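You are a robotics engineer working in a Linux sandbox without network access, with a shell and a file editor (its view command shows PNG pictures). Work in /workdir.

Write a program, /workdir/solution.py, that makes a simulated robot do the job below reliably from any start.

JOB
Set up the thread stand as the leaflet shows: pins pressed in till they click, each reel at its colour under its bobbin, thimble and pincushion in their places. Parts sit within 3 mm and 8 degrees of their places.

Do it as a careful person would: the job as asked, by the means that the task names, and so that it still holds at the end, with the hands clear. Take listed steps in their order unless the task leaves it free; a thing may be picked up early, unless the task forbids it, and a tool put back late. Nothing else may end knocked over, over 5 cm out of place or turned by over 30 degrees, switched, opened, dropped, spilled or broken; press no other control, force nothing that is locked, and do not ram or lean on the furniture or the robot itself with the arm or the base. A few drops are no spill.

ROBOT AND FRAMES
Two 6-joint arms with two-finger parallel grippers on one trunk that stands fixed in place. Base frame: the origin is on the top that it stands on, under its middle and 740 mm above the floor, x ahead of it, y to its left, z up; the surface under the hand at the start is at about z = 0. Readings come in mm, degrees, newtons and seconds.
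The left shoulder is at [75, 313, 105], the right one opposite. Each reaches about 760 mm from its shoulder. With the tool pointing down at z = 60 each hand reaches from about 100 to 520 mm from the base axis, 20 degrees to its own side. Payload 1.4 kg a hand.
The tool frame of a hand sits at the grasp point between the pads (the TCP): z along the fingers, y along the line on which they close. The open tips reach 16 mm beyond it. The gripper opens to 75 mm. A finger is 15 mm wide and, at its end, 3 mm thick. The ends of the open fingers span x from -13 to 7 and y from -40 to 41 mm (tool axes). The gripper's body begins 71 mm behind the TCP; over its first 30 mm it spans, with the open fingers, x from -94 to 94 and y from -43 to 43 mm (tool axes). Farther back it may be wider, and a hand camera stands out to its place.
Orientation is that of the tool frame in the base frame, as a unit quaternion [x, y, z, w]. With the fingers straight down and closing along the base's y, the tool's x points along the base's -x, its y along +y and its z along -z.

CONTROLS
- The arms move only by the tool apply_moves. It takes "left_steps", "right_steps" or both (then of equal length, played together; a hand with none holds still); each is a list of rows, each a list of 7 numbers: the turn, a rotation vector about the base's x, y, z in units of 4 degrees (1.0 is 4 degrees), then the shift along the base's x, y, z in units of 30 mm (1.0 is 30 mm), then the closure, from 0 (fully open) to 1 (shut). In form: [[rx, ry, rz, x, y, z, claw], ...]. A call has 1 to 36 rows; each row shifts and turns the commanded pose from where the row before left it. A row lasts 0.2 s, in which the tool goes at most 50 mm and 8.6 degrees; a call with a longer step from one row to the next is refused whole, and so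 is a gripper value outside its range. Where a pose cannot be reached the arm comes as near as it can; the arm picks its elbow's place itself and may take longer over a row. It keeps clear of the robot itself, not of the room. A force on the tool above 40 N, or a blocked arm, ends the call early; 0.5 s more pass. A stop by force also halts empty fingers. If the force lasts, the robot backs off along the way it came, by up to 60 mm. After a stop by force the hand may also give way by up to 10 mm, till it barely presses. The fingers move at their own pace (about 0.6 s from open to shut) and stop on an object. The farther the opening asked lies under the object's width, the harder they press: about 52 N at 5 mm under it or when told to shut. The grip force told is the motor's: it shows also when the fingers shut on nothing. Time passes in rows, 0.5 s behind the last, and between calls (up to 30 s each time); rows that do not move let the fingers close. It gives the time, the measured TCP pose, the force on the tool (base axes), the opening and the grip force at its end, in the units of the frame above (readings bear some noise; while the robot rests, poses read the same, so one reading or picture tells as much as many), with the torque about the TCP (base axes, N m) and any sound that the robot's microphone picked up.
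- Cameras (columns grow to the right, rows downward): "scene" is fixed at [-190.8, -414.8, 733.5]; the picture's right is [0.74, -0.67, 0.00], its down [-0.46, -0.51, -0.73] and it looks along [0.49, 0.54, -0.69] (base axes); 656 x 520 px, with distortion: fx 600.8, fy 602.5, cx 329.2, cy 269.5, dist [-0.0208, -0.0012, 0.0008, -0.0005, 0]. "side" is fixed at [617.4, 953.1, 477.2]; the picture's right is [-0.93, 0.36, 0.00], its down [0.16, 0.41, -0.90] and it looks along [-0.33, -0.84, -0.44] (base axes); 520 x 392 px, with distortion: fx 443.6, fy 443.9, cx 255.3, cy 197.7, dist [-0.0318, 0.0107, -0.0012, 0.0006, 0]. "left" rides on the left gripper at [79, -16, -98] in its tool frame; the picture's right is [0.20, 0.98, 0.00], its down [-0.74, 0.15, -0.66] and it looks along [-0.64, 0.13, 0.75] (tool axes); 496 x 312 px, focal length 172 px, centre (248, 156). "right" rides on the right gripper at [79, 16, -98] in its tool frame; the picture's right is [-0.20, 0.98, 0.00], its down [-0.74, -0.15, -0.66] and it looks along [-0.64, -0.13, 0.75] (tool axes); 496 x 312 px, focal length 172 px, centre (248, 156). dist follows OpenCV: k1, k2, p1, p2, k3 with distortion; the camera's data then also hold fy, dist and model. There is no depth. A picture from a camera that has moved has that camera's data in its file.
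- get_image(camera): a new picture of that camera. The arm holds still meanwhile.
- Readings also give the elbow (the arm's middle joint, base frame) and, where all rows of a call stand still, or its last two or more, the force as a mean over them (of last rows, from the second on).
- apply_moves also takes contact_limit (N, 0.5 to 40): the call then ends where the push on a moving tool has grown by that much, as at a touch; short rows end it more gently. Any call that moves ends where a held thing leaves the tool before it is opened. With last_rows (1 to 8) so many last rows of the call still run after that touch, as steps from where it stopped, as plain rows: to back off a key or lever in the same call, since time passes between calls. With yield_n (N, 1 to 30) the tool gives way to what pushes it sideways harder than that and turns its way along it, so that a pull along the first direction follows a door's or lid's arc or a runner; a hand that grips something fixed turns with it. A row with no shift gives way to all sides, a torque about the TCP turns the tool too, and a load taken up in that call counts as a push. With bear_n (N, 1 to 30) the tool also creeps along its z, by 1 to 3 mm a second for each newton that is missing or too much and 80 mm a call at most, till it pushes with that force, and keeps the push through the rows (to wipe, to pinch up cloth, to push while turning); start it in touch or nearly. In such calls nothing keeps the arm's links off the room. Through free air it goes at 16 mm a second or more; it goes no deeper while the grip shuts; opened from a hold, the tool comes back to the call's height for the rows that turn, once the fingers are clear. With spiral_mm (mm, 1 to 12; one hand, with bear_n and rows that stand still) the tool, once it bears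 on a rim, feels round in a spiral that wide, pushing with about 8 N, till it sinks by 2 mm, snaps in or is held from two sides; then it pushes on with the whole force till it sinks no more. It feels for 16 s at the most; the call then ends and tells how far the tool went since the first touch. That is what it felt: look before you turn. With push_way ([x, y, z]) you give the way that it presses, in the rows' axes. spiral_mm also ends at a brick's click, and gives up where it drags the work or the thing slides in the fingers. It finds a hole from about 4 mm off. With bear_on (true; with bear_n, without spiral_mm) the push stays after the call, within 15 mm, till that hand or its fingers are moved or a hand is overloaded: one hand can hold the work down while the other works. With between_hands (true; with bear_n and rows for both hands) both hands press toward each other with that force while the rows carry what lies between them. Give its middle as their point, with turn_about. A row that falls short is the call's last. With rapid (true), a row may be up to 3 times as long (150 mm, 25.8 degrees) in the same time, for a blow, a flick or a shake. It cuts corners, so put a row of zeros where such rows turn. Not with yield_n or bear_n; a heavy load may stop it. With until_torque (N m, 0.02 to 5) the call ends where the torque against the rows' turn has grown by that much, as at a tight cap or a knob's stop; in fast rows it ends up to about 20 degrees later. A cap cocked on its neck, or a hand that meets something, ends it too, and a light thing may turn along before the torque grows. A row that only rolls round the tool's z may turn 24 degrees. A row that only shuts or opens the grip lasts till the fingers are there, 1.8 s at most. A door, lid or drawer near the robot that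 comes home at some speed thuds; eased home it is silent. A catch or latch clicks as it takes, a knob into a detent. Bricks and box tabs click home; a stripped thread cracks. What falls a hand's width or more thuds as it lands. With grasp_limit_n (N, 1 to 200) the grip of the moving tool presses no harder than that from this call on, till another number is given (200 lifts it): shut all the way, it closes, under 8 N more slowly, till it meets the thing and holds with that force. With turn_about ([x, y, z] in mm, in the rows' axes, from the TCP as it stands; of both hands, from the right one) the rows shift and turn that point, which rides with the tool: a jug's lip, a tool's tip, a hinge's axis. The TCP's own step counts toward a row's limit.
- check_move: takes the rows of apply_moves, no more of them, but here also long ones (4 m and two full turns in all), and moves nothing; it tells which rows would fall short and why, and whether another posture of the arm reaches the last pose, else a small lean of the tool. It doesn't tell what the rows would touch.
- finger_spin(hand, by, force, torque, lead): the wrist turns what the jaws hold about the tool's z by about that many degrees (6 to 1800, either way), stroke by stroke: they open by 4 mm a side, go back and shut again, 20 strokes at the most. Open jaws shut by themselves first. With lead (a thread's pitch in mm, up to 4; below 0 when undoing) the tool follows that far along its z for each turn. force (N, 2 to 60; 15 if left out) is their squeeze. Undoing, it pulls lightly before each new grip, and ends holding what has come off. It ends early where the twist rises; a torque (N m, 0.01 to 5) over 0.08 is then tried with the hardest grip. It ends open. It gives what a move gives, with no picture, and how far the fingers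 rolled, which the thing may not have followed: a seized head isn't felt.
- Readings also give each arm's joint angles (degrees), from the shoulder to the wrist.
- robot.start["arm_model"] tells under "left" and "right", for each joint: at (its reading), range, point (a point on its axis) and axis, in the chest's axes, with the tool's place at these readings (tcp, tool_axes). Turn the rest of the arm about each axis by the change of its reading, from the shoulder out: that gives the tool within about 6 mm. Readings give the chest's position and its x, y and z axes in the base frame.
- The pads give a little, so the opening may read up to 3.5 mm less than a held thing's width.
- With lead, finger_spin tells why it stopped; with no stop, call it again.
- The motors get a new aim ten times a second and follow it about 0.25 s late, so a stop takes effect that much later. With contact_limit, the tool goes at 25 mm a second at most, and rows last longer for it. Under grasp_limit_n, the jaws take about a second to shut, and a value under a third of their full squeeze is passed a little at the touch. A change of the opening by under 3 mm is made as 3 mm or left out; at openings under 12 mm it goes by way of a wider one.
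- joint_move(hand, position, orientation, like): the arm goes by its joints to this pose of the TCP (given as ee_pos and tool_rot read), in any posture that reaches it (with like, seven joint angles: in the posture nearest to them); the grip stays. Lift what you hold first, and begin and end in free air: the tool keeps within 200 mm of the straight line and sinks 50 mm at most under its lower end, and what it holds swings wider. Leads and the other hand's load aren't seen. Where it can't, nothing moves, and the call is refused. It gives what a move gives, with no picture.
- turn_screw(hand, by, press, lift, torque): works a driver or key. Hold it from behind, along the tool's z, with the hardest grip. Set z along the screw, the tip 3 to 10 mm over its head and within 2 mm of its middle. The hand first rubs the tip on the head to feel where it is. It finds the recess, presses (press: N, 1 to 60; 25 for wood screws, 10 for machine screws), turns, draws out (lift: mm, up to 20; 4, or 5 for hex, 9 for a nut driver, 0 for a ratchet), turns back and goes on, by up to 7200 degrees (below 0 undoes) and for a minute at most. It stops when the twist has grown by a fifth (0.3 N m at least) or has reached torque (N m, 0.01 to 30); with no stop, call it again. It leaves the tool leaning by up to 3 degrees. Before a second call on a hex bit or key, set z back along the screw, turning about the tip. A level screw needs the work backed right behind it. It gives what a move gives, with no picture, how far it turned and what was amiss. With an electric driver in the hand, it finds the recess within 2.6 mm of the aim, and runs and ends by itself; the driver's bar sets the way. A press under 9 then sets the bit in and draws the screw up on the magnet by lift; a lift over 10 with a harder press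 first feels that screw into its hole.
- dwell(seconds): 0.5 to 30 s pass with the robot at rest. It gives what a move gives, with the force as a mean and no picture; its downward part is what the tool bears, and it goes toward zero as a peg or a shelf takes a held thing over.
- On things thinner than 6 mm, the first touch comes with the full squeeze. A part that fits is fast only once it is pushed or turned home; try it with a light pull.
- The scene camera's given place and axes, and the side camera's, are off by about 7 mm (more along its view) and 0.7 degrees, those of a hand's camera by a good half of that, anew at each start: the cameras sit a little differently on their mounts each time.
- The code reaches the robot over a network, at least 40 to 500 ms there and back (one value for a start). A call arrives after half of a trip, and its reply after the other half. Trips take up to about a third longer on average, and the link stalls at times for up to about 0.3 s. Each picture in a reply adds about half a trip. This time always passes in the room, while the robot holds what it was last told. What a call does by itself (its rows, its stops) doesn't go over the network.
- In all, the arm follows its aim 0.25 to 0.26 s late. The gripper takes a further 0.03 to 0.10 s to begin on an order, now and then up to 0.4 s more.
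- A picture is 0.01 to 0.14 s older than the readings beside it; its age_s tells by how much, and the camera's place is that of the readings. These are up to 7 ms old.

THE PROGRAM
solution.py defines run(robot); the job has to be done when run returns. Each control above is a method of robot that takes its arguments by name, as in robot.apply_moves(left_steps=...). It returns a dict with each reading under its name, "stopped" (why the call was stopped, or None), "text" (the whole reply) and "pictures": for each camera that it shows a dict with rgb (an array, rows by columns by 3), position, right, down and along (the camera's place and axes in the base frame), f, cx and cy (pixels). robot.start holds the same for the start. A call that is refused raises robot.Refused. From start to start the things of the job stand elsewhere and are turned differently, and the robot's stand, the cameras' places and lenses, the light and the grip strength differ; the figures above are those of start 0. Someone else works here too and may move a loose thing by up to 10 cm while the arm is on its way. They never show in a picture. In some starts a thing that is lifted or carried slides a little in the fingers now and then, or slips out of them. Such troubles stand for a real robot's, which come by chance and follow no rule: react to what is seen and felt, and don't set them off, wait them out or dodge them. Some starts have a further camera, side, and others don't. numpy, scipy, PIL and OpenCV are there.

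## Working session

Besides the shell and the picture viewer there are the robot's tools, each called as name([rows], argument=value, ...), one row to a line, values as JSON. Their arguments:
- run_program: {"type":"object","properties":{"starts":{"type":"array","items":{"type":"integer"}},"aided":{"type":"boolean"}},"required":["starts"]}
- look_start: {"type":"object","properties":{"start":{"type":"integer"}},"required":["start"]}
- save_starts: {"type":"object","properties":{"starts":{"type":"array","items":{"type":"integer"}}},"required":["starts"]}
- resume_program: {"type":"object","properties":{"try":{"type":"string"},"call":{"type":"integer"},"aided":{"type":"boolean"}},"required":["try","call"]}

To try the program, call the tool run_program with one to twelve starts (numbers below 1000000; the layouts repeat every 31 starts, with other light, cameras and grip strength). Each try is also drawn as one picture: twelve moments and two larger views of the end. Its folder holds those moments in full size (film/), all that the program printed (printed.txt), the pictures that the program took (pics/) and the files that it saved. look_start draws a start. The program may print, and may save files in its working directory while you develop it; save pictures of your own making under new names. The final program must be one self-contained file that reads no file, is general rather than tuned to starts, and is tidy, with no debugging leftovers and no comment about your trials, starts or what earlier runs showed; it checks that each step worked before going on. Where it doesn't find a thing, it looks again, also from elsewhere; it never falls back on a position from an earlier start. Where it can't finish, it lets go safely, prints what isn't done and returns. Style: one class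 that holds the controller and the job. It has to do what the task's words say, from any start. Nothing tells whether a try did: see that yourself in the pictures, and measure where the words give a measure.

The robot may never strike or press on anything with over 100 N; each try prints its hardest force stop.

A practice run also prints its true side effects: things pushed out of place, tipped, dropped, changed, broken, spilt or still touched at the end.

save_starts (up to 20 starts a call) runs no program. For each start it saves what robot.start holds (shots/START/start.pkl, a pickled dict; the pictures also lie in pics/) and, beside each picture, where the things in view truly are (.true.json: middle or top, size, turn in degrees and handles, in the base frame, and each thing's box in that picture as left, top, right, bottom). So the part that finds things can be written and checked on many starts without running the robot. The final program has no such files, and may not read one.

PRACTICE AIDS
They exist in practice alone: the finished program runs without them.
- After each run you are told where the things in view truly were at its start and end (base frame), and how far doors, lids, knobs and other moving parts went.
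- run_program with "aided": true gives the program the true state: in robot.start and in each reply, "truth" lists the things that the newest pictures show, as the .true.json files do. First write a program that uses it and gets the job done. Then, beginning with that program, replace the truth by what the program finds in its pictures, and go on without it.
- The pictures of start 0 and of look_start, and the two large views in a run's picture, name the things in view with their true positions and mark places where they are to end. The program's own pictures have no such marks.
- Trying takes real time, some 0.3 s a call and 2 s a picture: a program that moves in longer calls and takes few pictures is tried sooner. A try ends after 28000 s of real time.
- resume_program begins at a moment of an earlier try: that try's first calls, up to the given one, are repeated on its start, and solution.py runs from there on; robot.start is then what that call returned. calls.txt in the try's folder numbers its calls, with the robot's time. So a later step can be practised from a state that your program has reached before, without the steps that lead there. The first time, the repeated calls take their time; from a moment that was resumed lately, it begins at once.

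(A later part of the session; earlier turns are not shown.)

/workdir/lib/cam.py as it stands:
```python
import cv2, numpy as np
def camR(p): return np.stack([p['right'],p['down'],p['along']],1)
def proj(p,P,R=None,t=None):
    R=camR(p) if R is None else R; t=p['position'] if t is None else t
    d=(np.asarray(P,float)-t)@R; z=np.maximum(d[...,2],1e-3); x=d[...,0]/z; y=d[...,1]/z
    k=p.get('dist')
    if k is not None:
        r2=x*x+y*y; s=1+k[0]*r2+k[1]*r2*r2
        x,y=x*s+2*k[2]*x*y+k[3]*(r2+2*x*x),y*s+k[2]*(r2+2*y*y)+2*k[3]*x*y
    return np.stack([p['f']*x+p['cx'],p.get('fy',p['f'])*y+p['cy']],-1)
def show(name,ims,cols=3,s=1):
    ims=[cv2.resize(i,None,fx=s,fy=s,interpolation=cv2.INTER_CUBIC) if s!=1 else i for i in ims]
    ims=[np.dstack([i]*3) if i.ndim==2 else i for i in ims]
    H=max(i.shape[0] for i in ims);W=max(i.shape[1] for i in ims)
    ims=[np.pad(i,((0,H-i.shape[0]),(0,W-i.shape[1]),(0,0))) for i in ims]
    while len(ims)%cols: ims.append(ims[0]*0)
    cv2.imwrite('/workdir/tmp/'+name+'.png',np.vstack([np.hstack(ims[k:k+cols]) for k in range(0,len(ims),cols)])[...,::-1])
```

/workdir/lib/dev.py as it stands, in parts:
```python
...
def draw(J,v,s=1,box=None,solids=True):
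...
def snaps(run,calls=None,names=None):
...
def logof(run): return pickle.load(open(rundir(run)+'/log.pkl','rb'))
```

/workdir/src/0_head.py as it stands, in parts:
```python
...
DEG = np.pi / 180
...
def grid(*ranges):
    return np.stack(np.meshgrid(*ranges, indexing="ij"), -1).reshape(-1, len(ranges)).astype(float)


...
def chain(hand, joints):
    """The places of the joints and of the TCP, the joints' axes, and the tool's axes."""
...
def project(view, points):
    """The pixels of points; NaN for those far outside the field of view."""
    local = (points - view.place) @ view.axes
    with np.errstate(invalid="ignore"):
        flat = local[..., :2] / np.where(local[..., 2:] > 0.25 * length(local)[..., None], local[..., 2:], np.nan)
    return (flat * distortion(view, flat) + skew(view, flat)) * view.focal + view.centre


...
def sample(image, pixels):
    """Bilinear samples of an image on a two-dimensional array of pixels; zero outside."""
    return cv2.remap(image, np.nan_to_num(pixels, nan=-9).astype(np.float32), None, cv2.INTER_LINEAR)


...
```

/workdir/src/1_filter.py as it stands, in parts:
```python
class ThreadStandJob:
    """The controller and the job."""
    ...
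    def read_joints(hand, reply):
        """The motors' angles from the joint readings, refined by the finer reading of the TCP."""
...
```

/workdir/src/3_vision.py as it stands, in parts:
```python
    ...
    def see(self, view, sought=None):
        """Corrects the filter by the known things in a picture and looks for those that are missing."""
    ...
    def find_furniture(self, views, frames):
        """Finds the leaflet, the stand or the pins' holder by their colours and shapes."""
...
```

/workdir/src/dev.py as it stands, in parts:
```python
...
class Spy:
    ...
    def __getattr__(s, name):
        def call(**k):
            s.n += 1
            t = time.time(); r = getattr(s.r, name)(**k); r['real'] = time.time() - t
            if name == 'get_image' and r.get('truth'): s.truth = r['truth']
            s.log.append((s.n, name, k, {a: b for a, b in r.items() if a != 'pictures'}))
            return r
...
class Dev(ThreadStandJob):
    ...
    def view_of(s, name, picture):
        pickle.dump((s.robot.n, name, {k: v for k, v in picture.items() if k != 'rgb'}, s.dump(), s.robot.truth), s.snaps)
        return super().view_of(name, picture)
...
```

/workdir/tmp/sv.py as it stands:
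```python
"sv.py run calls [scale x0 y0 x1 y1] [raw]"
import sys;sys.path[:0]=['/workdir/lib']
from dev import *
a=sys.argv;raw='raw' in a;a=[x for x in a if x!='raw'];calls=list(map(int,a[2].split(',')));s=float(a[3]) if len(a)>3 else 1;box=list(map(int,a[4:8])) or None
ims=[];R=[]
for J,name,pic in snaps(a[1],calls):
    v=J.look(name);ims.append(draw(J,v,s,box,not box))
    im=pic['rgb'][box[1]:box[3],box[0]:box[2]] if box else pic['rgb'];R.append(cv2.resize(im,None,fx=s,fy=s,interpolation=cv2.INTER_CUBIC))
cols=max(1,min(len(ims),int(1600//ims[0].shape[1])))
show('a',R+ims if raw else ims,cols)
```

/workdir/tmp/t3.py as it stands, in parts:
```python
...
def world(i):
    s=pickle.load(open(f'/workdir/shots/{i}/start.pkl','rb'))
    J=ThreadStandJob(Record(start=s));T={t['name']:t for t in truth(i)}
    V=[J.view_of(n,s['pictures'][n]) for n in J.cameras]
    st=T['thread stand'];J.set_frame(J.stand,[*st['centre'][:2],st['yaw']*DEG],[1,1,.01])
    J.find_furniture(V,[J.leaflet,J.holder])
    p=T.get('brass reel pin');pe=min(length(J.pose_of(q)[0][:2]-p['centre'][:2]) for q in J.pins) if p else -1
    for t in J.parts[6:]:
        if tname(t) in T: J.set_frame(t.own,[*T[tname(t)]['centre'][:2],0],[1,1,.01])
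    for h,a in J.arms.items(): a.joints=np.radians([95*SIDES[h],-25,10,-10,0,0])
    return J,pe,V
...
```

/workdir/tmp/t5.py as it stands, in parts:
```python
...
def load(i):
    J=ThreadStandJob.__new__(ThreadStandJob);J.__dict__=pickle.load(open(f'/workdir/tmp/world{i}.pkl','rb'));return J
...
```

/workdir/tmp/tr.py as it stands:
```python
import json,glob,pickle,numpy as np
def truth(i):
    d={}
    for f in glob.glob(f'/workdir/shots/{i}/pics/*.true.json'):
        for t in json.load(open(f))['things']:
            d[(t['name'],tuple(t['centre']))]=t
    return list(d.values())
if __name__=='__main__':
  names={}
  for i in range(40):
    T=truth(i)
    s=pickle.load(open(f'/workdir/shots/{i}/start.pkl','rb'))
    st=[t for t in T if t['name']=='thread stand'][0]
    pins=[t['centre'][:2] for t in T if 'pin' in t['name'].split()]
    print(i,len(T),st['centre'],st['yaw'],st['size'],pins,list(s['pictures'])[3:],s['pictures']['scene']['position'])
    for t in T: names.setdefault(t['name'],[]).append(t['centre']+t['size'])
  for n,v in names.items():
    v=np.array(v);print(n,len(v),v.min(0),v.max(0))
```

run_program(starts=[1,2,3,4,6,7,8,9], aided=true)

```text
start 1: the program ran to its end; ended at 1232 s after 731 calls; force stops 0; side effects: none; picture: runs/014_start1/film.png
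truly, at the start (base frame, mm): thread stand middle [260.0, 124.0, 24.0], turned 17.0 degrees; red cotton reel middle [447.0, 253.0, 21.0], turned 3.0 degrees; red wound bobbin middle [221.0, -119.0, 6.0], turned -11.0 degrees; yellow cotton reel middle [391.0, 400.0, 21.0], turned -130.0 degrees; yellow wound bobbin middle [305.0, -241.0, 6.0], turned 171.0 degrees; green cotton reel middle [294.0, 431.0, 21.0], turned -147.0 degrees; green wound bobbin middle [195.0, -72.0, 6.0], turned 151.0 degrees; blue cotton reel middle [272.0, 329.0, 21.0], turned -104.0 degrees; blue wound bobbin middle [282.0, -168.0, 6.0], turned 140.0 degrees; purple cotton reel middle [384.0, 336.0, 21.0], turned 144.0 degrees; purple wound bobbin middle [110.0, -55.0, 6.0], turned -1.0 degrees; pink cotton reel middle [234.0, 550.0, 21.0], turned 18.0 degrees; pink wound bobbin middle [370.0, -17.0, 6.0], turned 14.0 degrees; steel thimble middle [309.0, 276.0, 11.0], turned 60.0 degrees; red pincushion middle [197.0, 406.0, 19.0], turned -88.0 degrees; brass reel pin middle [371.0, -135.0, 48.0], turned -58.0 degrees
truly, at the end (base frame, mm): thread stand middle [260.0, 124.0, 24.0], turned 17.0 degrees; red cotton reel middle [170.0, 62.0, 47.0], turned -57.0 degrees; blue cotton reel middle [148.0, 131.0, 71.0], turned -178.0 degrees; blue wound bobbin middle [148.0, 133.0, 98.0], turned 150.0 degrees; purple cotton reel middle [209.0, 151.0, 71.0], turned 92.0 degrees; pink cotton reel middle [270.0, 169.0, 71.0], turned -70.0 degrees; steel thimble middle [366.0, 266.0, 11.0], turned 69.0 degrees; red pincushion middle [341.0, 187.0, 57.0], turned -175.0 degrees
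Not done: the thimble: no hand can take it to its place

start 2: the program ran to its end; ended at 1428 s after 640 calls; force stops 0; side effects: none; picture: runs/014_start2/film.png
truly, at the start (base frame, mm): thread stand middle [233.0, 72.0, 24.0], turned -4.0 degrees; red cotton reel middle [395.0, 405.0, 21.0], turned -63.0 degrees; red wound bobbin middle [158.0, -199.0, 6.0], turned 46.0 degrees; yellow cotton reel middle [233.0, 310.0, 21.0], turned -105.0 degrees; yellow wound bobbin middle [347.0, -164.0, 6.0], turned -158.0 degrees; green cotton reel middle [486.0, 486.0, 21.0], turned 14.0 degrees; green wound bobbin middle [140.0, -122.0, 6.0], turned 175.0 degrees; blue cotton reel middle [287.0, 215.0, 21.0], turned 88.0 degrees; blue wound bobbin middle [180.0, -47.0, 6.0], turned -103.0 degrees; purple cotton reel middle [393.0, 209.0, 21.0], turned 19.0 degrees; purple wound bobbin middle [96.0, -74.0, 6.0], turned -128.0 degrees; pink cotton reel middle [382.0, 323.0, 21.0], turned -177.0 degrees; pink wound bobbin middle [317.0, -108.0, 6.0], turned -166.0 degrees; steel thimble middle [181.0, 310.0, 11.0], turned -159.0 degrees; red pincushion middle [230.0, 431.0, 19.0], turned -101.0 degrees; brass reel pin middle [416.0, -103.0, 48.0], turned -98.0 degrees
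truly, at the end (base frame, mm): thread stand middle [233.0, 72.0, 24.0], turned -4.0 degrees; red cotton reel middle [126.0, 47.0, 47.0], turned -153.0 degrees; red wound bobbin middle [126.0, 46.0, 74.0], turned 120.0 degrees; yellow cotton reel middle [191.0, 42.0, 47.0], turned 164.0 degrees; yellow wound bobbin middle [192.0, 43.0, 74.0], turned -98.0 degrees; green cotton reel middle [255.0, 38.0, 47.0], turned -68.0 degrees; green wound bobbin middle [255.0, 38.0, 74.0], turned -156.0 degrees; blue cotton reel middle [131.0, 121.0, 71.0], turned 43.0 degrees; blue wound bobbin middle [131.0, 121.0, 98.0], turned -124.0 degrees; purple cotton reel middle [196.0, 114.0, 71.0], turned -17.0 degrees; purple wound bobbin middle [196.0, 114.0, 98.0], turned -97.0 degrees; pink cotton reel middle [262.0, 109.0, 71.0], turned 132.0 degrees; pink wound bobbin middle [261.0, 110.0, 98.0], turned -152.0 degrees; steel thimble middle [328.0, 27.0, 35.0], turned 112.0 degrees; red pincushion middle [333.0, 102.0, 57.0], turned -176.0 degrees; brass reel pin middle [191.0, 42.0, 50.0], turned -62.0 degrees

start 3: the program ran to its end; ended at 883 s after 568 calls; force stops 0; side effects: ts pin5 is still touched; picture: runs/014_start3/film.png
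truly, at the start (base frame, mm): thread stand middle [315.0, 194.0, 24.0], turned -108.0 degrees; red cotton reel middle [371.0, 437.0, 21.0], turned -91.0 degrees; red wound bobbin middle [142.0, -149.0, 6.0], turned 38.0 degrees; yellow cotton reel middle [278.0, 523.0, 21.0], turned -21.0 degrees; yellow wound bobbin middle [208.0, -199.0, 6.0], turned 53.0 degrees; green cotton reel middle [377.0, 551.0, 21.0], turned 48.0 degrees; green wound bobbin middle [188.0, -6.0, 6.0], turned 55.0 degrees; blue cotton reel middle [310.0, 413.0, 21.0], turned -49.0 degrees; blue wound bobbin middle [281.0, -93.0, 6.0], turned -14.0 degrees; purple cotton reel middle [442.0, 416.0, 21.0], turned 88.0 degrees; purple wound bobbin middle [230.0, -86.0, 6.0], turned 135.0 degrees; pink cotton reel middle [409.0, 603.0, 21.0], turned -87.0 degrees; pink wound bobbin middle [389.0, 15.0, 6.0], turned -102.0 degrees; steel thimble middle [156.0, 303.0, 11.0], turned 21.0 degrees; red pincushion middle [106.0, 464.0, 19.0], turned -88.0 degrees; brass reel pin middle [341.0, -58.0, 48.0], turned -74.0 degrees
truly, at the end (base frame, mm): thread stand middle [305.0, 171.0, 30.0], turned -113.0 degrees; red cotton reel middle [371.0, 437.0, 21.0], turned -91.0 degrees; red wound bobbin middle [142.0, -149.0, 6.0], turned 38.0 degrees; yellow cotton reel middle [278.0, 523.0, 21.0], turned -21.0 degrees; yellow wound bobbin middle [208.0, -199.0, 6.0], turned 53.0 degrees; green cotton reel middle [377.0, 551.0, 21.0], turned 48.0 degrees; green wound bobbin middle [188.0, -6.0, 6.0], turned 55.0 degrees; blue cotton reel middle [310.0, 413.0, 21.0], turned -49.0 degrees; blue wound bobbin middle [281.0, -93.0, 6.0], turned -14.0 degrees; purple cotton reel middle [442.0, 416.0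, 21.0], turned 88.0 degrees; purple wound bobbin middle [230.0, -86.0, 6.0], turned 135.0 degrees; pink cotton reel middle [409.0, 603.0, 21.0], turned -87.0 degrees; pink wound bobbin middle [389.0, 15.0, 6.0], turned -102.0 degrees; steel thimble middle [156.0, 303.0, 11.0], turned 21.0 degrees; red pincushion middle [106.0, 464.0, 19.0], turned -88.0 degrees; brass reel pin middle [314.0, 281.0, 51.0], turned -25.0 degrees
Not done: pin 6: row 2 steps farther than a row can; nothing moved

start 4: the program ran to its end; ended at 359 s after 164 calls; force stops 0; side effects: ts pin5 is still touched; picture: runs/014_start4/film.png
truly, at the start (base frame, mm): thread stand middle [264.0, 170.0, 24.0], turned 2.0 degrees; red cotton reel middle [432.0, 416.0, 21.0], turned 11.0 degrees; red wound bobbin middle [202.0, -212.0, 6.0], turned 147.0 degrees; yellow cotton reel middle [289.0, 460.0, 21.0], turned -161.0 degrees; yellow wound bobbin middle [380.0, -250.0, 6.0], turned 32.0 degrees; green cotton reel middle [440.0, 519.0, 21.0], turned -55.0 degrees; green wound bobbin middle [112.0, -141.0, 6.0], turned -46.0 degrees; blue cotton reel middle [316.0, 303.0, 21.0], turned -115.0 degrees; blue wound bobbin middle [330.0, -185.0, 6.0], turned -84.0 degrees; purple cotton reel middle [334.0, 360.0, 21.0], turned -84.0 degrees; purple wound bobbin middle [238.0, -34.0, 6.0], turned 64.0 degrees; pink cotton reel middle [193.0, 510.0, 21.0], turned 134.0 degrees; pink wound bobbin middle [207.0, -123.0, 6.0], turned -77.0 degrees; steel thimble middle [262.0, 329.0, 11.0], turned -92.0 degrees; red pincushion middle [161.0, 406.0, 19.0], turned -98.0 degrees; brass reel pin middle [355.0, -27.0, 48.0], turned -82.0 degrees
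truly, at the end (base frame, mm): thread stand middle [264.0, 170.0, 24.0], turned 2.0 degrees; red cotton reel middle [432.0, 416.0, 21.0], turned 11.0 degrees; red wound bobbin middle [202.0, -212.0, 6.0], turned 147.0 degrees; yellow cotton reel middle [289.0, 460.0, 21.0], turned -161.0 degrees; yellow wound bobbin middle [380.0, -250.0, 6.0], turned 32.0 degrees; green cotton reel middle [440.0, 519.0, 21.0], turned -55.0 degrees; green wound bobbin middle [112.0, -141.0, 6.0], turned -46.0 degrees; blue cotton reel middle [316.0, 303.0, 21.0], turned -115.0 degrees; blue wound bobbin middle [330.0, -185.0, 6.0], turned -84.0 degrees; purple cotton reel middle [334.0, 360.0, 21.0], turned -84.0 degrees; purple wound bobbin middle [238.0, -34.0, 6.0], turned 64.0 degrees; pink cotton reel middle [193.0, 510.0, 21.0], turned 134.0 degrees; pink wound bobbin middle [207.0, -123.0, 6.0], turned -77.0 degrees; steel thimble middle [262.0, 329.0, 11.0], turned -92.0 degrees; red pincushion middle [161.0, 406.0, 19.0], turned -98.0 degrees; brass reel pin middle [355.0, -27.0, 48.0], turned -82.0 degrees
Not done: pin 1: it does not click

start 6: the program ran to its end; ended at 411 s after 229 calls; force stops 2, the hardest at 40 N; side effects: ts pin1 is still touched; picture: runs/014_start6/film.png
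truly, at the start (base frame, mm): thread stand middle [256.0, 7.0, 24.0], turned -93.0 degrees; red cotton reel middle [356.0, 315.0, 21.0], turned 41.0 degrees; red wound bobbin middle [304.0, -308.0, 6.0], turned -171.0 degrees; yellow cotton reel middle [247.0, 280.0, 21.0], turned -86.0 degrees; yellow wound bobbin middle [314.0, -261.0, 6.0], turned 154.0 degrees; green cotton reel middle [468.0, 372.0, 21.0], turned -57.0 degrees; green wound bobbin middle [97.0, -23.0, 6.0], turned -43.0 degrees; blue cotton reel middle [280.0, 218.0, 21.0], turned -112.0 degrees; blue wound bobbin middle [219.0, -248.0, 6.0], turned -34.0 degrees; purple cotton reel middle [378.0, 249.0, 21.0], turned -38.0 degrees; purple wound bobbin middle [136.0, -233.0, 6.0], turned -58.0 degrees; pink cotton reel middle [330.0, 389.0, 21.0], turned 24.0 degrees; pink wound bobbin middle [296.0, -179.0, 6.0], turned 41.0 degrees; steel thimble middle [60.0, 119.0, 11.0], turned 34.0 degrees; red pincushion middle [228.0, 335.0, 19.0], turned -87.0 degrees; brass reel pin middle [373.0, -233.0, 48.0], turned -66.0 degrees
truly, at the end (base frame, mm): thread stand middle [256.0, 7.0, 24.0], turned -93.0 degrees; red cotton reel middle [356.0, 315.0, 21.0], turned 41.0 degrees; red wound bobbin middle [304.0, -308.0, 6.0], turned -171.0 degrees; yellow cotton reel middle [247.0, 280.0, 21.0], turned -86.0 degrees; yellow wound bobbin middle [314.0, -261.0, 6.0], turned 154.0 degrees; green cotton reel middle [468.0, 372.0, 21.0], turned -57.0 degrees; green wound bobbin middle [97.0, -23.0, 6.0], turned -43.0 degrees; blue cotton reel middle [280.0, 218.0, 21.0], turned -112.0 degrees; blue wound bobbin middle [219.0, -248.0, 6.0], turned -34.0 degrees; purple cotton reel middle [378.0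, 249.0, 21.0], turned -38.0 degrees; purple wound bobbin middle [136.0, -233.0, 6.0], turned -58.0 degrees; pink cotton reel middle [330.0, 389.0, 21.0], turned 24.0 degrees; pink wound bobbin middle [296.0, -179.0, 6.0], turned 41.0 degrees; steel thimble middle [60.0, 119.0, 11.0], turned 34.0 degrees; red pincushion middle [228.0, 335.0, 19.0], turned -87.0 degrees; brass reel pin middle [228.0, 114.0, 49.0], turned -6.0 degrees
Not done: pin 2: the right arm was stopped

start 7: the program ran to its end; ended at 1223 s after 1063 calls; force stops 0; side effects: ts pin3 is still touched; picture: runs/014_start7/film.png
truly, at the start (base frame, mm): thread stand middle [282.0, 113.0, 24.0], turned 175.0 degrees; red cotton reel middle [555.0, 311.0, 21.0], turned -130.0 degrees; red wound bobbin middle [307.0, -140.0, 6.0], turned -87.0 degrees; yellow cotton reel middle [371.0, 234.0, 21.0], turned 73.0 degrees; yellow wound bobbin middle [240.0, -222.0, 6.0], turned -10.0 degrees; green cotton reel middle [348.0, 480.0, 21.0], turned 78.0 degrees; green wound bobbin middle [60.0, -121.0, 6.0], turned -14.0 degrees; blue cotton reel middle [191.0, 256.0, 21.0], turned -93.0 degrees; blue wound bobbin middle [263.0, -74.0, 6.0], turned -93.0 degrees; purple cotton reel middle [363.0, 325.0, 21.0], turned 106.0 degrees; purple wound bobbin middle [1.0, -90.0, 6.0], turned 144.0 degrees; pink cotton reel middle [401.0, 462.0, 21.0], turned -106.0 degrees; pink wound bobbin middle [229.0, -136.0, 6.0], turned -60.0 degrees; steel thimble middle [209.0, 311.0, 11.0], turned 73.0 degrees; red pincushion middle [359.0, 400.0, 19.0], turned -87.0 degrees; brass reel pin middle [384.0, -60.0, 48.0], turned -103.0 degrees
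truly, at the end (base frame, mm): thread stand middle [279.0, 107.0, 24.0], turned 172.0 degrees; red cotton reel middle [555.0, 311.0, 21.0], turned -130.0 degrees; red wound bobbin middle [307.0, -140.0, 6.0], turned -87.0 degrees; yellow cotton reel middle [371.0, 234.0, 21.0], turned 73.0 degrees; yellow wound bobbin middle [240.0, -222.0, 6.0], turned -10.0 degrees; green cotton reel middle [348.0, 480.0, 21.0], turned 78.0 degrees; green wound bobbin middle [60.0, -121.0, 6.0], turned -14.0 degrees; blue cotton reel middle [191.0, 256.0, 21.0], turned -93.0 degrees; blue wound bobbin middle [263.0, -74.0, 6.0], turned -93.0 degrees; purple cotton reel middle [363.0, 325.0, 21.0], turned 106.0 degrees; purple wound bobbin middle [1.0, -90.0, 6.0], turned 144.0 degrees; pink cotton reel middle [401.0, 462.0, 21.0], turned -106.0 degrees; pink wound bobbin middle [229.0, -136.0, 6.0], turned -60.0 degrees; steel thimble middle [209.0, 311.0, 11.0], turned 73.0 degrees; red pincushion middle [359.0, 400.0, 19.0], turned -87.0 degrees; brass reel pin middle [388.0, 126.0, 50.0], turned -81.0 degrees
Not done: pin 4: it does not go in

start 8: the program ran to its end; ended at 1033 s after 813 calls; force stops 0; side effects: ts pin5 is still touched; picture: runs/014_start8/film.png
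truly, at the start (base frame, mm): thread stand middle [332.0, 60.0, 24.0], turned -1.0 degrees; red cotton reel middle [451.0, 357.0, 21.0], turned -176.0 degrees; red wound bobbin middle [60.0, -162.0, 6.0], turned -168.0 degrees; yellow cotton reel middle [386.0, 387.0, 21.0], turned 63.0 degrees; yellow wound bobbin middle [322.0, -319.0, 6.0], turned -84.0 degrees; green cotton reel middle [547.0, 443.0, 21.0], turned -112.0 degrees; green wound bobbin middle [160.0, -42.0, 6.0], turned -10.0 degrees; blue cotton reel middle [256.0, 187.0, 21.0], turned 102.0 degrees; blue wound bobbin middle [146.0, -107.0, 6.0], turned -37.0 degrees; purple cotton reel middle [349.0, 226.0, 21.0], turned 167.0 degrees; purple wound bobbin middle [123.0, -228.0, 6.0], turned -20.0 degrees; pink cotton reel middle [248.0, 430.0, 21.0], turned -105.0 degrees; pink wound bobbin middle [309.0, -64.0, 6.0], turned -153.0 degrees; steel thimble middle [300.0, 250.0, 11.0], turned -121.0 degrees; red pincushion middle [253.0, 363.0, 19.0], turned -92.0 degrees; brass reel pin middle [342.0, -132.0, 48.0], turned -102.0 degrees
truly, at the end (base frame, mm): thread stand middle [327.0, 45.0, 24.0], turned -4.0 degrees; red cotton reel middle [451.0, 357.0, 21.0], turned -176.0 degrees; yellow cotton reel middle [386.0, 387.0, 21.0], turned 63.0 degrees; yellow wound bobbin middle [322.0, -319.0, 6.0], turned -84.0 degrees; green cotton reel middle [547.0, 443.0, 21.0], turned -112.0 degrees; blue cotton reel middle [256.0, 187.0, 21.0], turned 102.0 degrees; blue wound bobbin middle [146.0, -107.0, 6.0], turned -37.0 degrees; purple cotton reel middle [349.0, 226.0, 21.0], turned 167.0 degrees; purple wound bobbin middle [123.0, -228.0, 6.0], turned -20.0 degrees; pink cotton reel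 middle [248.0, 430.0, 21.0], turned -105.0 degrees; pink wound bobbin middle [309.0, -64.0, 6.0], turned -153.0 degrees; steel thimble middle [300.0, 250.0, 11.0], turned -121.0 degrees; red pincushion middle [253.0, 363.0, 19.0], turned -92.0 degrees; brass reel pin middle [220.0, 20.0, 50.0], turned -76.0 degrees; brass reel pin middle [285.0, 15.0, 50.0], turned -83.0 degrees; brass reel pin middle [349.0, 10.0, 50.0], turned -90.0 degrees
Not done: pin 6: it does not go in

start 9: the program ran to its end; ended at 1167 s after 583 calls; force stops 0; side effects: ts thimble is still touched; picture: runs/014_start9/film.png
truly, at the start (base frame, mm): thread stand middle [229.0, -66.0, 24.0], turned 179.0 degrees; red cotton reel middle [308.0, 74.0, 21.0], turned -59.0 degrees; red wound bobbin middle [111.0, -419.0, 6.0], turned 84.0 degrees; yellow cotton reel middle [337.0, 190.0, 21.0], turned -118.0 degrees; yellow wound bobbin middle [231.0, -464.0, 6.0], turned -56.0 degrees; green cotton reel middle [345.0, 286.0, 21.0], turned -83.0 degrees; green wound bobbin middle [111.0, -232.0, 6.0], turned 1.0 degrees; blue cotton reel middle [153.0, 106.0, 21.0], turned 151.0 degrees; blue wound bobbin middle [232.0, -406.0, 6.0], turned 157.0 degrees; purple cotton reel middle [218.0, 153.0, 21.0], turned 34.0 degrees; purple wound bobbin middle [158.0, -426.0, 6.0], turned -160.0 degrees; pink cotton reel middle [247.0, 280.0, 21.0], turned -80.0 degrees; pink wound bobbin middle [305.0, -190.0, 6.0], turned -113.0 degrees; steel thimble middle [68.0, 66.0, 11.0], turned -150.0 degrees; red pincushion middle [166.0, 224.0, 19.0], turned -78.0 degrees; brass reel pin middle [415.0, -332.0, 48.0], turned -102.0 degrees
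truly, at the end (base frame, mm): thread stand middle [229.0, -66.0, 24.0], turned 179.0 degrees; red cotton reel middle [335.0, -35.0, 47.0], turned -66.0 degrees; red wound bobbin middle [335.0, -34.0, 74.0], turned -148.0 degrees; yellow cotton reel middle [271.0, -33.0, 47.0], turned -178.0 degrees; yellow wound bobbin middle [271.0, -33.0, 74.0], turned 43.0 degrees; green cotton reel middle [206.0, -31.0, 47.0], turned -165.0 degrees; green wound bobbin middle [111.0, -232.0, 6.0], turned 1.0 degrees; blue cotton reel middle [333.0, -109.0, 71.0], turned 105.0 degrees; blue wound bobbin middle [333.0, -110.0, 98.0], turned -121.0 degrees; purple cotton reel middle [268.0, -108.0, 71.0], turned 10.0 degrees; purple wound bobbin middle [268.0, -108.0, 98.0], turned -31.0 degrees; pink cotton reel middle [204.0, -105.0, 71.0], turned -170.0 degrees; pink wound bobbin middle [204.0, -106.0, 98.0], turned -67.0 degrees; steel thimble middle [69.0, 65.0, 59.0], turned -150.0 degrees; red pincushion middle [132.0, -101.0, 57.0], turned -167.0 degrees; brass reel pin middle [335.0, -35.0, 50.0], turned -58.0 degrees
Not done: green bobbin: no hand can take it to its place
Not done: the thimble: the hand has no room at its place
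```

```bash
cd /workdir; for s in 1 2 3 4 6 7 8 9; do echo "== $s"; grep -E "TROUBLE|MORE|slid|real" runs/014_start$s/notes.txt | cut -c1-190 | awk 'NR<=7{print} {l=$0} END{print "...",NR,l}'; done; grep -v -E "load|take" runs/014_start4/notes.txt | cut -c1-150 | head -50
```

```text
== 1
#328 slid [24.07 -0.72 58.72] [-0.44  0.02 -0.9 ] [22.98 -1.63 67.54] [-0.45  0.02 -0.89] 0.47098005 0.6753121
#348 TROUBLE row 1 steps farther than a row can; nothing moved None 
#371 TROUBLE it is out of reach None snap
#371 MORE it is out of reach
#691 slid [ 0.08 -0.   31.38] [-0.1 -0.  -1. ] [ 0.96 -0.29 42.45] [-0.08  0.01 -1.  ] 0.21369995 0.87096435
#721 TROUBLE the left arm was stopped stopped in row 11 (left hand): the held thing left the tool; the commanded pose is now the measured one thud
#730 TROUBLE no hand can take it to its place None thud
... 10 #731 real 933.24 cpu 94.61 MB 421
== 2
#640 real 985.60 cpu 93.85 MB 427
... 1 #640 real 985.60 cpu 93.85 MB 427
== 3
#41 TROUBLE the right arm was stopped stopped in row 14 (right hand): the arm was blocked (forearm on something outside); the commanded pose is now the measured one 
#43 TROUBLE the right arm was stopped stopped in row 5 (right hand): the arm was blocked; the commanded pose is now the measured one 
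#45 TROUBLE the right arm was stopped stopped in row 4 (right hand): the arm was blocked; the commanded pose is now the measured one 
#160 TROUBLE row 2 steps farther than a row can; nothing moved None snap
#186 TROUBLE it is out of reach None snap
#328 TROUBLE row 2 steps farther than a row can; nothing moved None snap
#402 TROUBLE row 2 steps farther than a row can; nothing moved None popsnap
... 10 #568 real 722.49 cpu 46.45 MB 423
== 4
#95 TROUBLE it does not click None 
#119 TROUBLE it does not click None 
#137 TROUBLE it does not click None 
#163 TROUBLE it does not click None 
#164 real 249.10 cpu 22.05 MB 421
... 5 #164 real 249.10 cpu 22.05 MB 421
== 6
#111 slid [10.49 -0.51 62.31] [-0.22  0.03 -0.98] [-17.58  -0.47  64.25] [ 0.15  0.02 -0.99] 0.42633903 0.7099816
#140 TROUBLE the right arm was stopped stopped in row 4 (right hand): the force on the tool passed its limit at 40 N (the readings are from after the stop); the commanded pose is now the mea
#144 slid [-17.55  -0.2   64.1 ] [ 0.14  0.02 -0.99] [-23.23  -0.2   74.55] [ 0.33  0.02 -0.94] 0.26200336 0.51124173
#152 slid [-23.23  -0.2   74.55] [ 0.33  0.02 -0.94] [-33.25  -1.67  77.62] [ 0.52  0.03 -0.85] 0.25784114 0.5241314
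#160 TROUBLE it is out of reach None 
#178 slid [-34.28  -1.11  77.53] [ 0.54  0.03 -0.84] [-37.98  -2.58  88.28] [ 0.52  0.04 -0.85] 0 0.61974275
#186 slid [-37.98  -2.58  88.28] [ 0.52  0.04 -0.85] [-43.48  -4.36  92.04] [ 0.57  0.06 -0.82] 0 0.5509967
... 11 #229 real 317.95 cpu 29.57 MB 427
== 7
#269 TROUBLE row 2 steps farther than a row can; nothing moved None snap
#553 TROUBLE it does not go in None pop
#553 MORE it is out of reach
#880 TROUBLE it does not go in None 
#880 MORE it is out of reach
#1062 TROUBLE it does not go in None 
#1063 real 1044.14 cpu 63.44 MB 425
... 7 #1063 real 1044.14 cpu 63.44 MB 425
== 8
#275 TROUBLE row 2 steps farther than a row can; nothing moved None snap
#460 TROUBLE it does not go in None 
#460 MORE it is out of reach
#647 TROUBLE it does not go in None 
#647 MORE it is out of reach
#812 TROUBLE it does not go in None 
#813 real 918.30 cpu 56.14 MB 419
... 7 #813 real 918.30 cpu 56.14 MB 419
== 9
#467 TROUBLE no hand can take it to its place None 
#467 TROUBLE no hand can take it to its place None 
#467 TROUBLE no hand can take it to its place None 
#467 TROUBLE no hand can take it to its place None 
#583 slid [ 1.5  -0.   21.27] [-0.18  0.   -0.98] [-1.2  -0.27 17.28] [ 0.1   0.01 -1.  ] 0.40700978 0.77936184
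#583 TROUBLE the hand has no room at its place None 
#583 TROUBLE the hand has no room at its place None 
... 10 #583 real 827.11 cpu 85.67 MB 426
#66 plan pin 1 0.00 right [ 0.16  0.07 -0.98] [ 421.48 -127.6     8.  ]
#81 shut 4.30
#83 carry 0.00 [-0.38 -0.91 -0.19] [ 0.05  0.18 -0.98]
#88 hover [0. 0. 0.] [ 0.04 -0.15 16.58] [-0.59  0.22 57.29] 0
#89 dab [0.38 1.89 8.77] [-0.9, -0.6, 0.7]
#90 down [ 0.13  2.34 -0.33] [-0.5, -1.4, -1.3] 
#91 press 10 [-1.18 -2.98 -7.09] [-0.2, 0.7, 7.9] 
#92 press 16 [-1.56 -2.99 -7.95] [-0.1, -0.2, 16.6] 
#93 press 24 [-2.22 -3.34 -8.56] [-0.9, -1.7, 24.4] 
#94 press 32 [ -3.05  -5.98 -14.05] [0.3, -1.1, 29.9] 
#95 TROUBLE it does not click None 
#96 carry 0.26 [ 0.5  -0.85 -0.18] [-0.12  0.14 -0.98]
#104 hover [0. 0. 0.] [ 0.58 -5.46 16.15] [ 0.74  0.1  57.29] 1
#112 hover [0. 0. 0.] [-0.09 -0.57 17.2 ] [ 0.52  0.49 57.29] 1
#113 dab [1.51 1.38 7.04] [0.5, 0.9, -0.2]
#114 down [1.57 3.22 1.59] [1.5, 1.1, 0.3] 
#115 press 10 [-1.05 -2.2  -7.25] [0.7, 0.1, 6.9] 
#116 press 16 [-2.04 -1.98 -7.87] [-0.1, 1.2, 18.7] 
#117 press 24 [-1.97 -3.86 -9.93] [-0.1, -0.3, 25.7] 
#118 press 32 [ -3.75  -4.84 -14.37] [-0.4, -0.4, 31.9] 
#119 TROUBLE it does not click None 
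#120 carry 0.33 [-0.94 -0.29 -0.19] [ 0.18  0.08 -0.98]
#130 hover [0. 0. 0.] [ 0.13 -0.46 15.65] [-0.23 -0.18 57.3 ] 0
#131 dab [ 0.29  1.93 10.52] [-0.5, -0.3, 0.5]
#132 down [1.24 2.15 1.15] [0.1, 0.3, 0.2] 
#133 press 10 [-0.37 -6.9  -7.91] [-0.9, -0.8, 6.3] 
#134 press 16 [-0.46 -7.17 -8.8 ] [-0.6, 0.8, 17.1] 
#135 press 24 [-0.62 -7.68 -9.83] [-0.9, -0.8, 24.2] 
#136 press 32 [ -1.35 -10.65 -14.55] [-1.2, -1.6, 30.1] 
#137 TROUBLE it does not click None 
#138 carry 0.91 [ 0.96 -0.21 -0.19] [-0.19  0.03 -0.98]
#145 hover [0. 0. 0.] [-0.19 -1.08 16.18] [-0.26  0.01 57.3 ] 0
#153 hover [0. 0. 0.] [-0.03 -1.4  16.5 ] [ 0.2   0.62 57.29] 0
#156 hover [0. 0. 0.] [-0.52 -0.37 16.89] [ 0.09  0.   57.3 ] 0
#157 dab [-0.28  0.88  8.85] [1.0, -1.0, 1.2]
#158 down [-1.55  1.37  1.05] [0.5, 0.5, 0.1] 
#159 press 10 [-5.77 -5.53 -9.03] [0.3, -0.4, 7.4] 
#160 press 16 [-6.75 -5.33 -9.92] [-0.5, 0.3, 17.2] 
#161 press 24 [ -6.69  -7.47 -11.57] [-0.7, 0.1, 24.9] 
#162 press 32 [ -7.47  -8.81 -15.74] [1.5, -0.5, 30.5] 
#163 TROUBLE it does not click None 
#164 real 249.10 cpu 22.05 MB 421
```

```bash
cd /workdir && python tmp/sv.py 014_start4 14,84,88 1.0 && python - <<'E'
import sys;sys.path[:0]=['/workdir/lib']
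from dev import *
for J,name,pic in snaps('014_start4'):
    if J.n<66 and J.n%3==0 or J.n<22: print(J.n,name,J.state[J.stand.slot]/[1,1,DEG],J.state[J.leaflet.slot]/[1,1,DEG],J.state[J.holder.slot]/[1,1,DEG],[d.misses for d in J.dots])
E
for s in 3 7 8; do echo == $s; grep -v -E "load|take" runs/014_start$s/notes.txt | cut -c1-120 | grep -B9 -A3 -m1 "row 2 steps"; done
```

```text
0 scene [0. 0. 0.] [0. 0. 0.] [0. 0. 0.] [0, 0, 0, 0, 0, 0]
0 side [0. 0. 0.] [0. 0. 0.] [0. 0. 0.] [0, 0, 0, 0, 0, 0]
2 left [0. 0. 0.] [0. 0. 0.] [0. 0. 0.] [0, 0, 0, 0, 0, 0]
6 right [0. 0. 0.] [0. 0. 0.] [0. 0. 0.] [0, 0, 0, 0, 0, 0]
9 scene [0. 0. 0.] [0. 0. 0.] [0. 0. 0.] [0, 0, 0, 0, 0, 0]
10 side [0. 0. 0.] [0. 0. 0.] [0. 0. 0.] [0, 0, 0, 0, 0, 0]
13 scene [0. 0. 0.] [0. 0. 0.] [0. 0. 0.] [0, 0, 0, 0, 0, 0]
14 side [0. 0. 0.] [0. 0. 0.] [0. 0. 0.] [0, 0, 0, 0, 0, 0]
15 scene [269.48 102.12   4.9 ] [506.19  54.    -4.  ] [401.85 -60.13  98.  ] [2, 2, 2, 3, 4, 5]
16 side [268.69  99.37   5.09] [506.19  54.    -4.  ] [401.85 -60.13  98.  ] [2, 2, 2, 4, 4, 5]
18 left [269.77  96.57   5.25] [506.19  54.    -4.  ] [401.85 -60.13  98.  ] [2, 2, 2, 5, 5, 6]
20 left [269.77  96.57   5.25] [506.19  54.    -4.  ] [401.85 -60.13  98.  ] [2, 2, 2, 5, 5, 6]
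24 left [274.39  89.34   5.62] [506.19  54.    -4.  ] [401.85 -60.13  98.  ] [2, 2, 2, 5, 5, 6]
30 left [277.09  85.13   5.84] [506.19  54.    -4.  ] [401.85 -60.13  98.  ] [5, 5, 3, 8, 8, 9]
36 left [277.02  86.2    5.77] [506.19  54.    -4.  ] [406.21 -73.68  98.27] [5, 5, 3, 8, 8, 9]
39 left [277.11  86.05   5.78] [506.19  54.    -4.  ] [406.11 -73.66  98.22] [5, 5, 3, 9, 8, 9]
42 right [277.3   86.03   5.78] [506.19  54.    -4.  ] [406.25 -73.73  98.22] [5, 5, 3, 9, 8, 9]
48 right [277.17  85.81   5.79] [506.19  54.    -4.  ] [405.62 -74.26  98.16] [5, 5, 3, 9, 8, 9]
54 right [273.16  90.25   8.48] [506.19  54.    -4.  ] [392.2  -80.86  96.42] [8, 8, 4, 11, 10, 12]
60 right [272.97  90.56   8.42] [506.19  54.    -4.  ] [391.48 -80.64  96.35] [8, 8, 5, 11, 10, 13]
63 right [272.77  91.15   8.37] [506.19  54.    -4.  ] [390.81 -81.05  96.22] [9, 8, 5, 12, 10, 13]
== 3
#137 shut 3.80
#139 carry 0.09 [-0.46 -0.78 -0.43] [ 0.2   0.38 -0.9 ]
#147 hover [0. 0. 0.] [-0.14 -0.56 17.48] [-0.04  0.54 57.29] 8
#149 dab [-0.9  -2.52 13.01] [0.9, 1.3, 7.3]
#155 hover [0. 0. 0.] [-0.41  0.32 17.96] [ 1.12 -0.84 57.28] 8
#156 dab [0.29 0.78 9.35] [0.6, 1.7, 4.2]
#157 down [0.26 1.01 5.82] [0.3, 1.3, 5.0] 
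#158 press 10 [-1.14 -0.08  2.63] [-0.7, -1.3, 10.6] 
#159 press 16 [-2.66 -1.57 -3.24] [0.5, 0.8, 16.5] snap
#160 TROUBLE row 2 steps farther than a row can; nothing moved None snap
#162 carry 1.29 [ 0.11 -0.9  -0.43] [-0.06  0.42 -0.9 ]
#172 hover [0. 0. 0.] [ 1.49  1.13 19.65] [-1.04 -0.57 57.28] 9
#180 hover [0. 0. 0.] [ 0.25 -0.33 13.47] [-0.11  0.41 57.29] 5
== 7
#238 placed pin 3 True 0
#238 plan pin 4 0.36 right [ 0.37  0.21 -0.91] [449.9  -66.74   8.  ]
#252 shut 4.10
#254 carry 0.00 [-0.64 -0.63 -0.43] [ 0.29  0.31 -0.9 ]
#263 hover [0. 0. 0.] [-0.02  0.22 16.75] [ 0.27 -0.1  57.3 ] 9
#265 dab [-0.53 -1.49  8.06] [0.6, 1.2, 5.1]
#266 down [-0.1  -0.6   8.74] [1.7, 1.8, 3.5] 
#267 press 10 [-0.65 -2.49  3.32] [-0.6, 0.1, 9.1] 
#268 press 16 [-1.91 -4.34 -2.34] [-0.1, 0.9, 16.6] snap
#269 TROUBLE row 2 steps farther than a row can; nothing moved None snap
#271 carry 0.67 [-0.9   0.01 -0.43] [ 0.43  0.02 -0.9 ]
#281 hover [0. 0. 0.] [ 1.47  2.08 18.69] [-0.89 -0.07 57.29] 0
#289 hover [0. 0. 0.] [ 0.5  -0.71 17.16] [ 0.11  0.07 57.3 ] 0
== 8
#236 plan pin 6 0.36 right [ 0.41  0.11 -0.91] [ 371.81 -231.05    8.  ]
#251 shut 4.00
#253 carry 0.00 [-0.56 -0.7  -0.44] [ 0.27  0.35 -0.9 ]
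#263 hover [0. 0. 0.] [ 1.04  1.06 20.  ] [ 0.18  0.32 57.29] 3
#269 hover [0. 0. 0.] [ 0.25  0.43 18.31] [-0.18 -0.64 57.29] 3
#271 dab [0.44 0.05 7.97] [1.1, 1.8, 3.7]
#272 down [0.92 0.89 5.77] [0.1, 1.6, 3.7] 
#273 press 10 [-0.42  0.23  2.41] [0.1, -0.1, 8.6] 
#274 press 16 [-1.66 -1.35 -3.5 ] [0.3, 0.8, 14.0] snap
#275 TROUBLE row 2 steps farther than a row can; nothing moved None snap
#277 carry 0.64 [ 0.08 -0.9  -0.43] [-0.06  0.43 -0.9 ]
#287 hover [0. 0. 0.] [ 0.35  1.08 17.36] [-0.06 -0.52 57.29] 0
#295 hover [0. 0. 0.] [ 1.74 -2.74 15.43] [-0.48  0.37 57.29] 0
```

View /workdir/tmp/a.png

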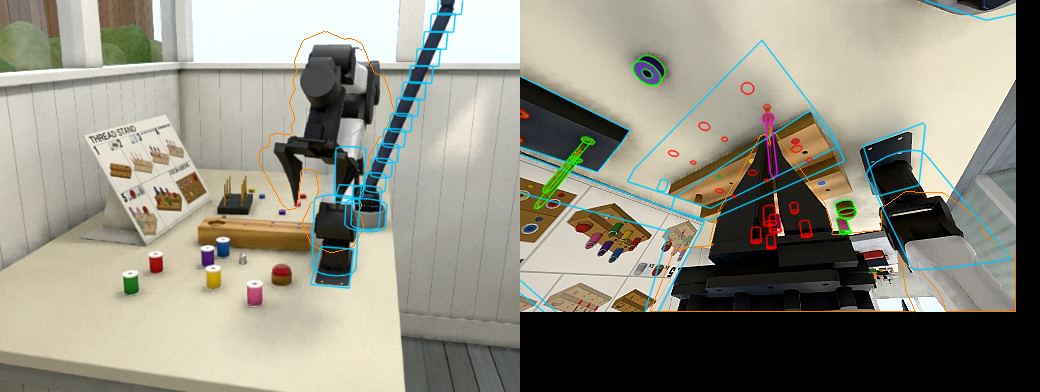

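```bash
cd /workdir && cat > tmp/t6.py <<'E'
import sys;sys.path[:0]=['/workdir/lib']
from dev import *
ims=[]
for run in sys.argv[1:]:
    V=[]
    for J,name,pic in snaps(run,range(15),['scene','side']): V.append((J.view_of(name,pic)))
    J.find_furniture(V,[J.stand,J.leaflet]);print(run,J.state[J.stand.slot]/[1,1,DEG],J.state[J.leaflet.slot]/[1,1,DEG])
    ims+=[draw(J,V[-2 if len(J.cameras)>1 else -1]),draw(J,V[0])]
    for v in V[::-1]:
        J.see(v);print('  ',v.name,[t.name for t in v.seen if t.frame is J.stand],J.state[J.stand.slot]/[1,1,DEG])
show('a',ims,2)
E
python tmp/t6.py 014_start4 014_start3
```

```text
014_start4 [274.92 146.     2.  ] [506.19  54.    -4.  ]
   side ['purple dot'] [266.94 134.26   2.9 ]
   scene [] [266.03 109.31   4.51]
   side [] [268.26 103.73   4.82]
   scene [] [268.26 103.73   4.82]
   side [] [268.98 102.21   4.9 ]
   scene [] [269.48 102.12   4.9 ]
014_start3 [312.31 198.   254.  ] [486.29 258.    -5.  ]
   side ['yellow dot'] [310.04 198.   254.19]
   scene ['yellow dot'] [311.37 193.99 254.39]
   side [] [311.79 193.17 254.41]
   scene ['yellow dot'] [312.2  192.62 254.42]
   side [] [312.47 191.99 254.45]
   scene ['yellow dot'] [312.72 191.27 254.49]
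```

View /workdir/tmp/a.png

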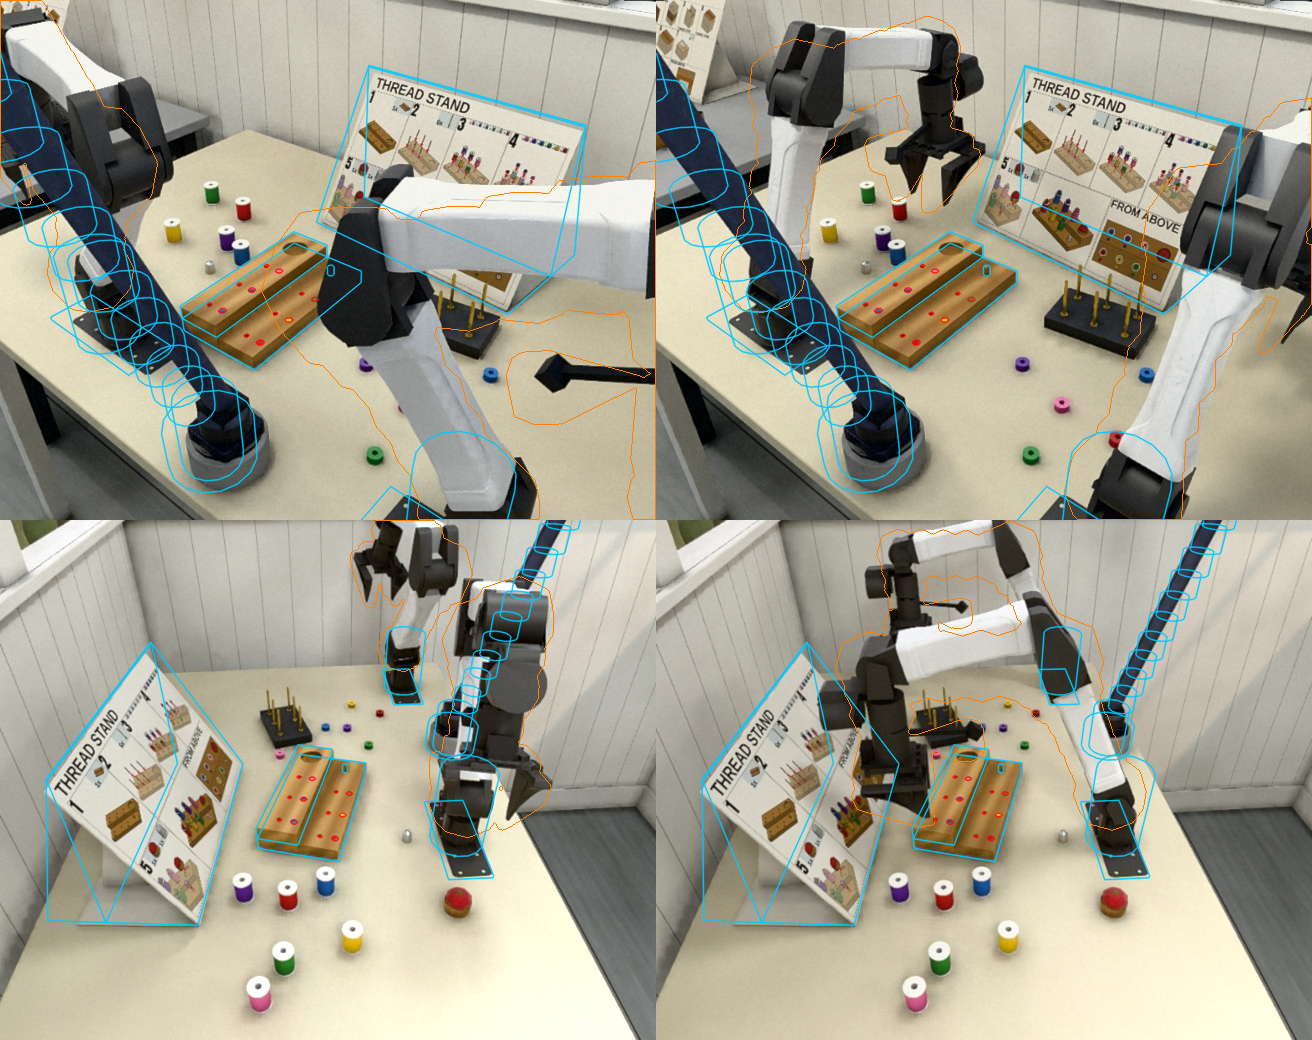

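```bash
cd /workdir && cat > tmp/w.py <<'E'
import sys;sys.path[:0]=['/workdir/lib']
from dev import *
log,d=logof('014_start3')
for n,name,k,r in log:
    if n in(12,41,43,45,47):
        q=ThreadStandJob.read_joints('right',r);pl,_,tool=chain('right',q);print(n,q/DEG,pl[4],pl[6],r['right_ft_force'])
ims=[]
g=grid(np.arange(900,-300,-6),np.arange(900,-900,-6),[0])
for i in range(31):
    s=pickle.load(open(f'/workdir/shots/{i}/start.pkl','rb'));J=ThreadStandJob(Record(start=s))
    T=np.array([t['centre'] for t in truth(i)])
    print(i,T[:,1].min(),T[:,1].max(),T[:,0].max(),np.round(s['right_ee_pos'][:2]),np.round(s['left_ee_pos'][:2]),end=' | ' if i%2==0 else '\n')
    im=0
    V=[J.view_of(n,s['pictures'][n]) for n in J.cameras]
    out=np.zeros((200,300,3),np.float32);cnt=np.zeros((200,300,1))
    for v in V:
        px=project(v,g).reshape(200,300,2);m=sample(1-v.arms.astype(np.float32),px)[...,None]
        out+=sample(v.image,px)*m;cnt+=m
    im=np.clip(out/np.maximum(cnt,.01),0,255).astype(np.uint8)
    for y in (600,-600): cv2.line(im,((900-y)//6,0),((900-y)//6,200),(255,0,0))
    cv2.putText(im,str(i),(2,14),0,.5,(255,0,0));ims.append(im)
show('a',ims,5)
E
python tmp/w.py
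```

```text
12 [-74.94 -32.59  19.81 -10.31   0.42  -0.35] [  94.41 -427.93  372.09] [ 102.28 -451.42  201.91] [1.4, -0.2, 0.5]
41 [-80.71 -16.51   8.08   0.45   0.51   0.82] [  90.5  -486.35  380.07] [  88.02 -465.98  209.32] [3.8, 6.2, -2.1]
43 [-76.14 -17.39   9.34  -0.21   0.52   0.64] [ 104.52 -480.51  377.4 ] [ 100.78 -461.17  206.55] [0.6, -0.1, 1.3]
45 [-72.23 -16.9    9.19  -1.54   0.57   0.71] [ 117.96 -480.83  376.88] [ 113.93 -464.58  205.72] [0.7, -0.2, -0.1]
47 [35.11 -7.64  6.11 -9.4   0.07  0.09] [ 258.19 -160.68  360.49] [ 248.53 -167.29  188.91] [0.2, -1.7, -2.2]
0 -85.0 582.0 500.0 [ 398. -295.] [245. 492.] | 1 -241.0 550.0 447.0 [ 398. -296.] [398. 295.]
2 -199.0 486.0 486.0 [ 397. -296.] [396. 296.] | 3 -199.0 603.0 442.0 [ 397. -296.] [396. 296.]
4 -250.0 519.0 440.0 [ 398. -295.] [395. 295.] | 5 -73.0 454.0 706.0 [ 399. -301.] [398. 295.]
6 -308.0 389.0 468.0 [ 398. -295.] [392. 296.] | 7 -222.0 480.0 555.0 [ 400. -296.] [392. 295.]
8 -319.0 443.0 547.0 [ 397. -296.] [398. 295.] | 9 -464.0 286.0 415.0 [ 189. -629.] [392. 295.]
10 -490.0 286.0 438.0 [ 189. -630.] [394. 296.] | 11 -162.0 655.0 471.0 [ 396. -296.] [397. 295.]
12 -372.0 368.0 440.0 [ 400. -296.] [398. 295.] | 13 -224.0 503.0 456.0 [ 397. -295.] [398. 295.]
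14 -321.0 417.0 486.0 [ 394. -295.] [398. 296.] | 15 -330.0 323.0 542.0 [ 398. -295.] [393. 295.]
16 -335.0 395.0 484.0 [ 397. -296.] [398. 296.] | 17 -631.0 179.0 513.0 [ 396. -296.] [398. 295.]
18 -142.0 654.0 401.0 [ 396. -296.] [396. 296.] | 19 -158.0 612.0 467.0 [ 397. -295.] [392. 296.]
20 -110.0 668.0 417.0 [ 397. -295.] [397. 295.] | 21 -200.0 573.0 461.0 [ 397. -295.] [398. 296.]
22 -198.0 577.0 432.0 [ 397. -296.] [247. 491.] | 23 -512.0 180.0 420.0 [ 189. -630.] [397. 295.]
24 -129.0 686.0 536.0 [ 398. -296.] [397. 295.] | 25 -236.0 609.0 444.0 [ 398. -295.] [397. 295.]
26 -571.0 210.0 464.0 [ 397. -296.] [396. 295.] | 27 -218.0 650.0 484.0 [ 398. -295.] [248. 488.]
28 -173.0 554.0 468.0 [ 398. -296.] [398. 295.] | 29 -566.0 258.0 681.0 [ 396. -295.] [396. 295.]
30 -276.0 448.0 486.0 [ 397. -295.] [397. 295.] | 
```

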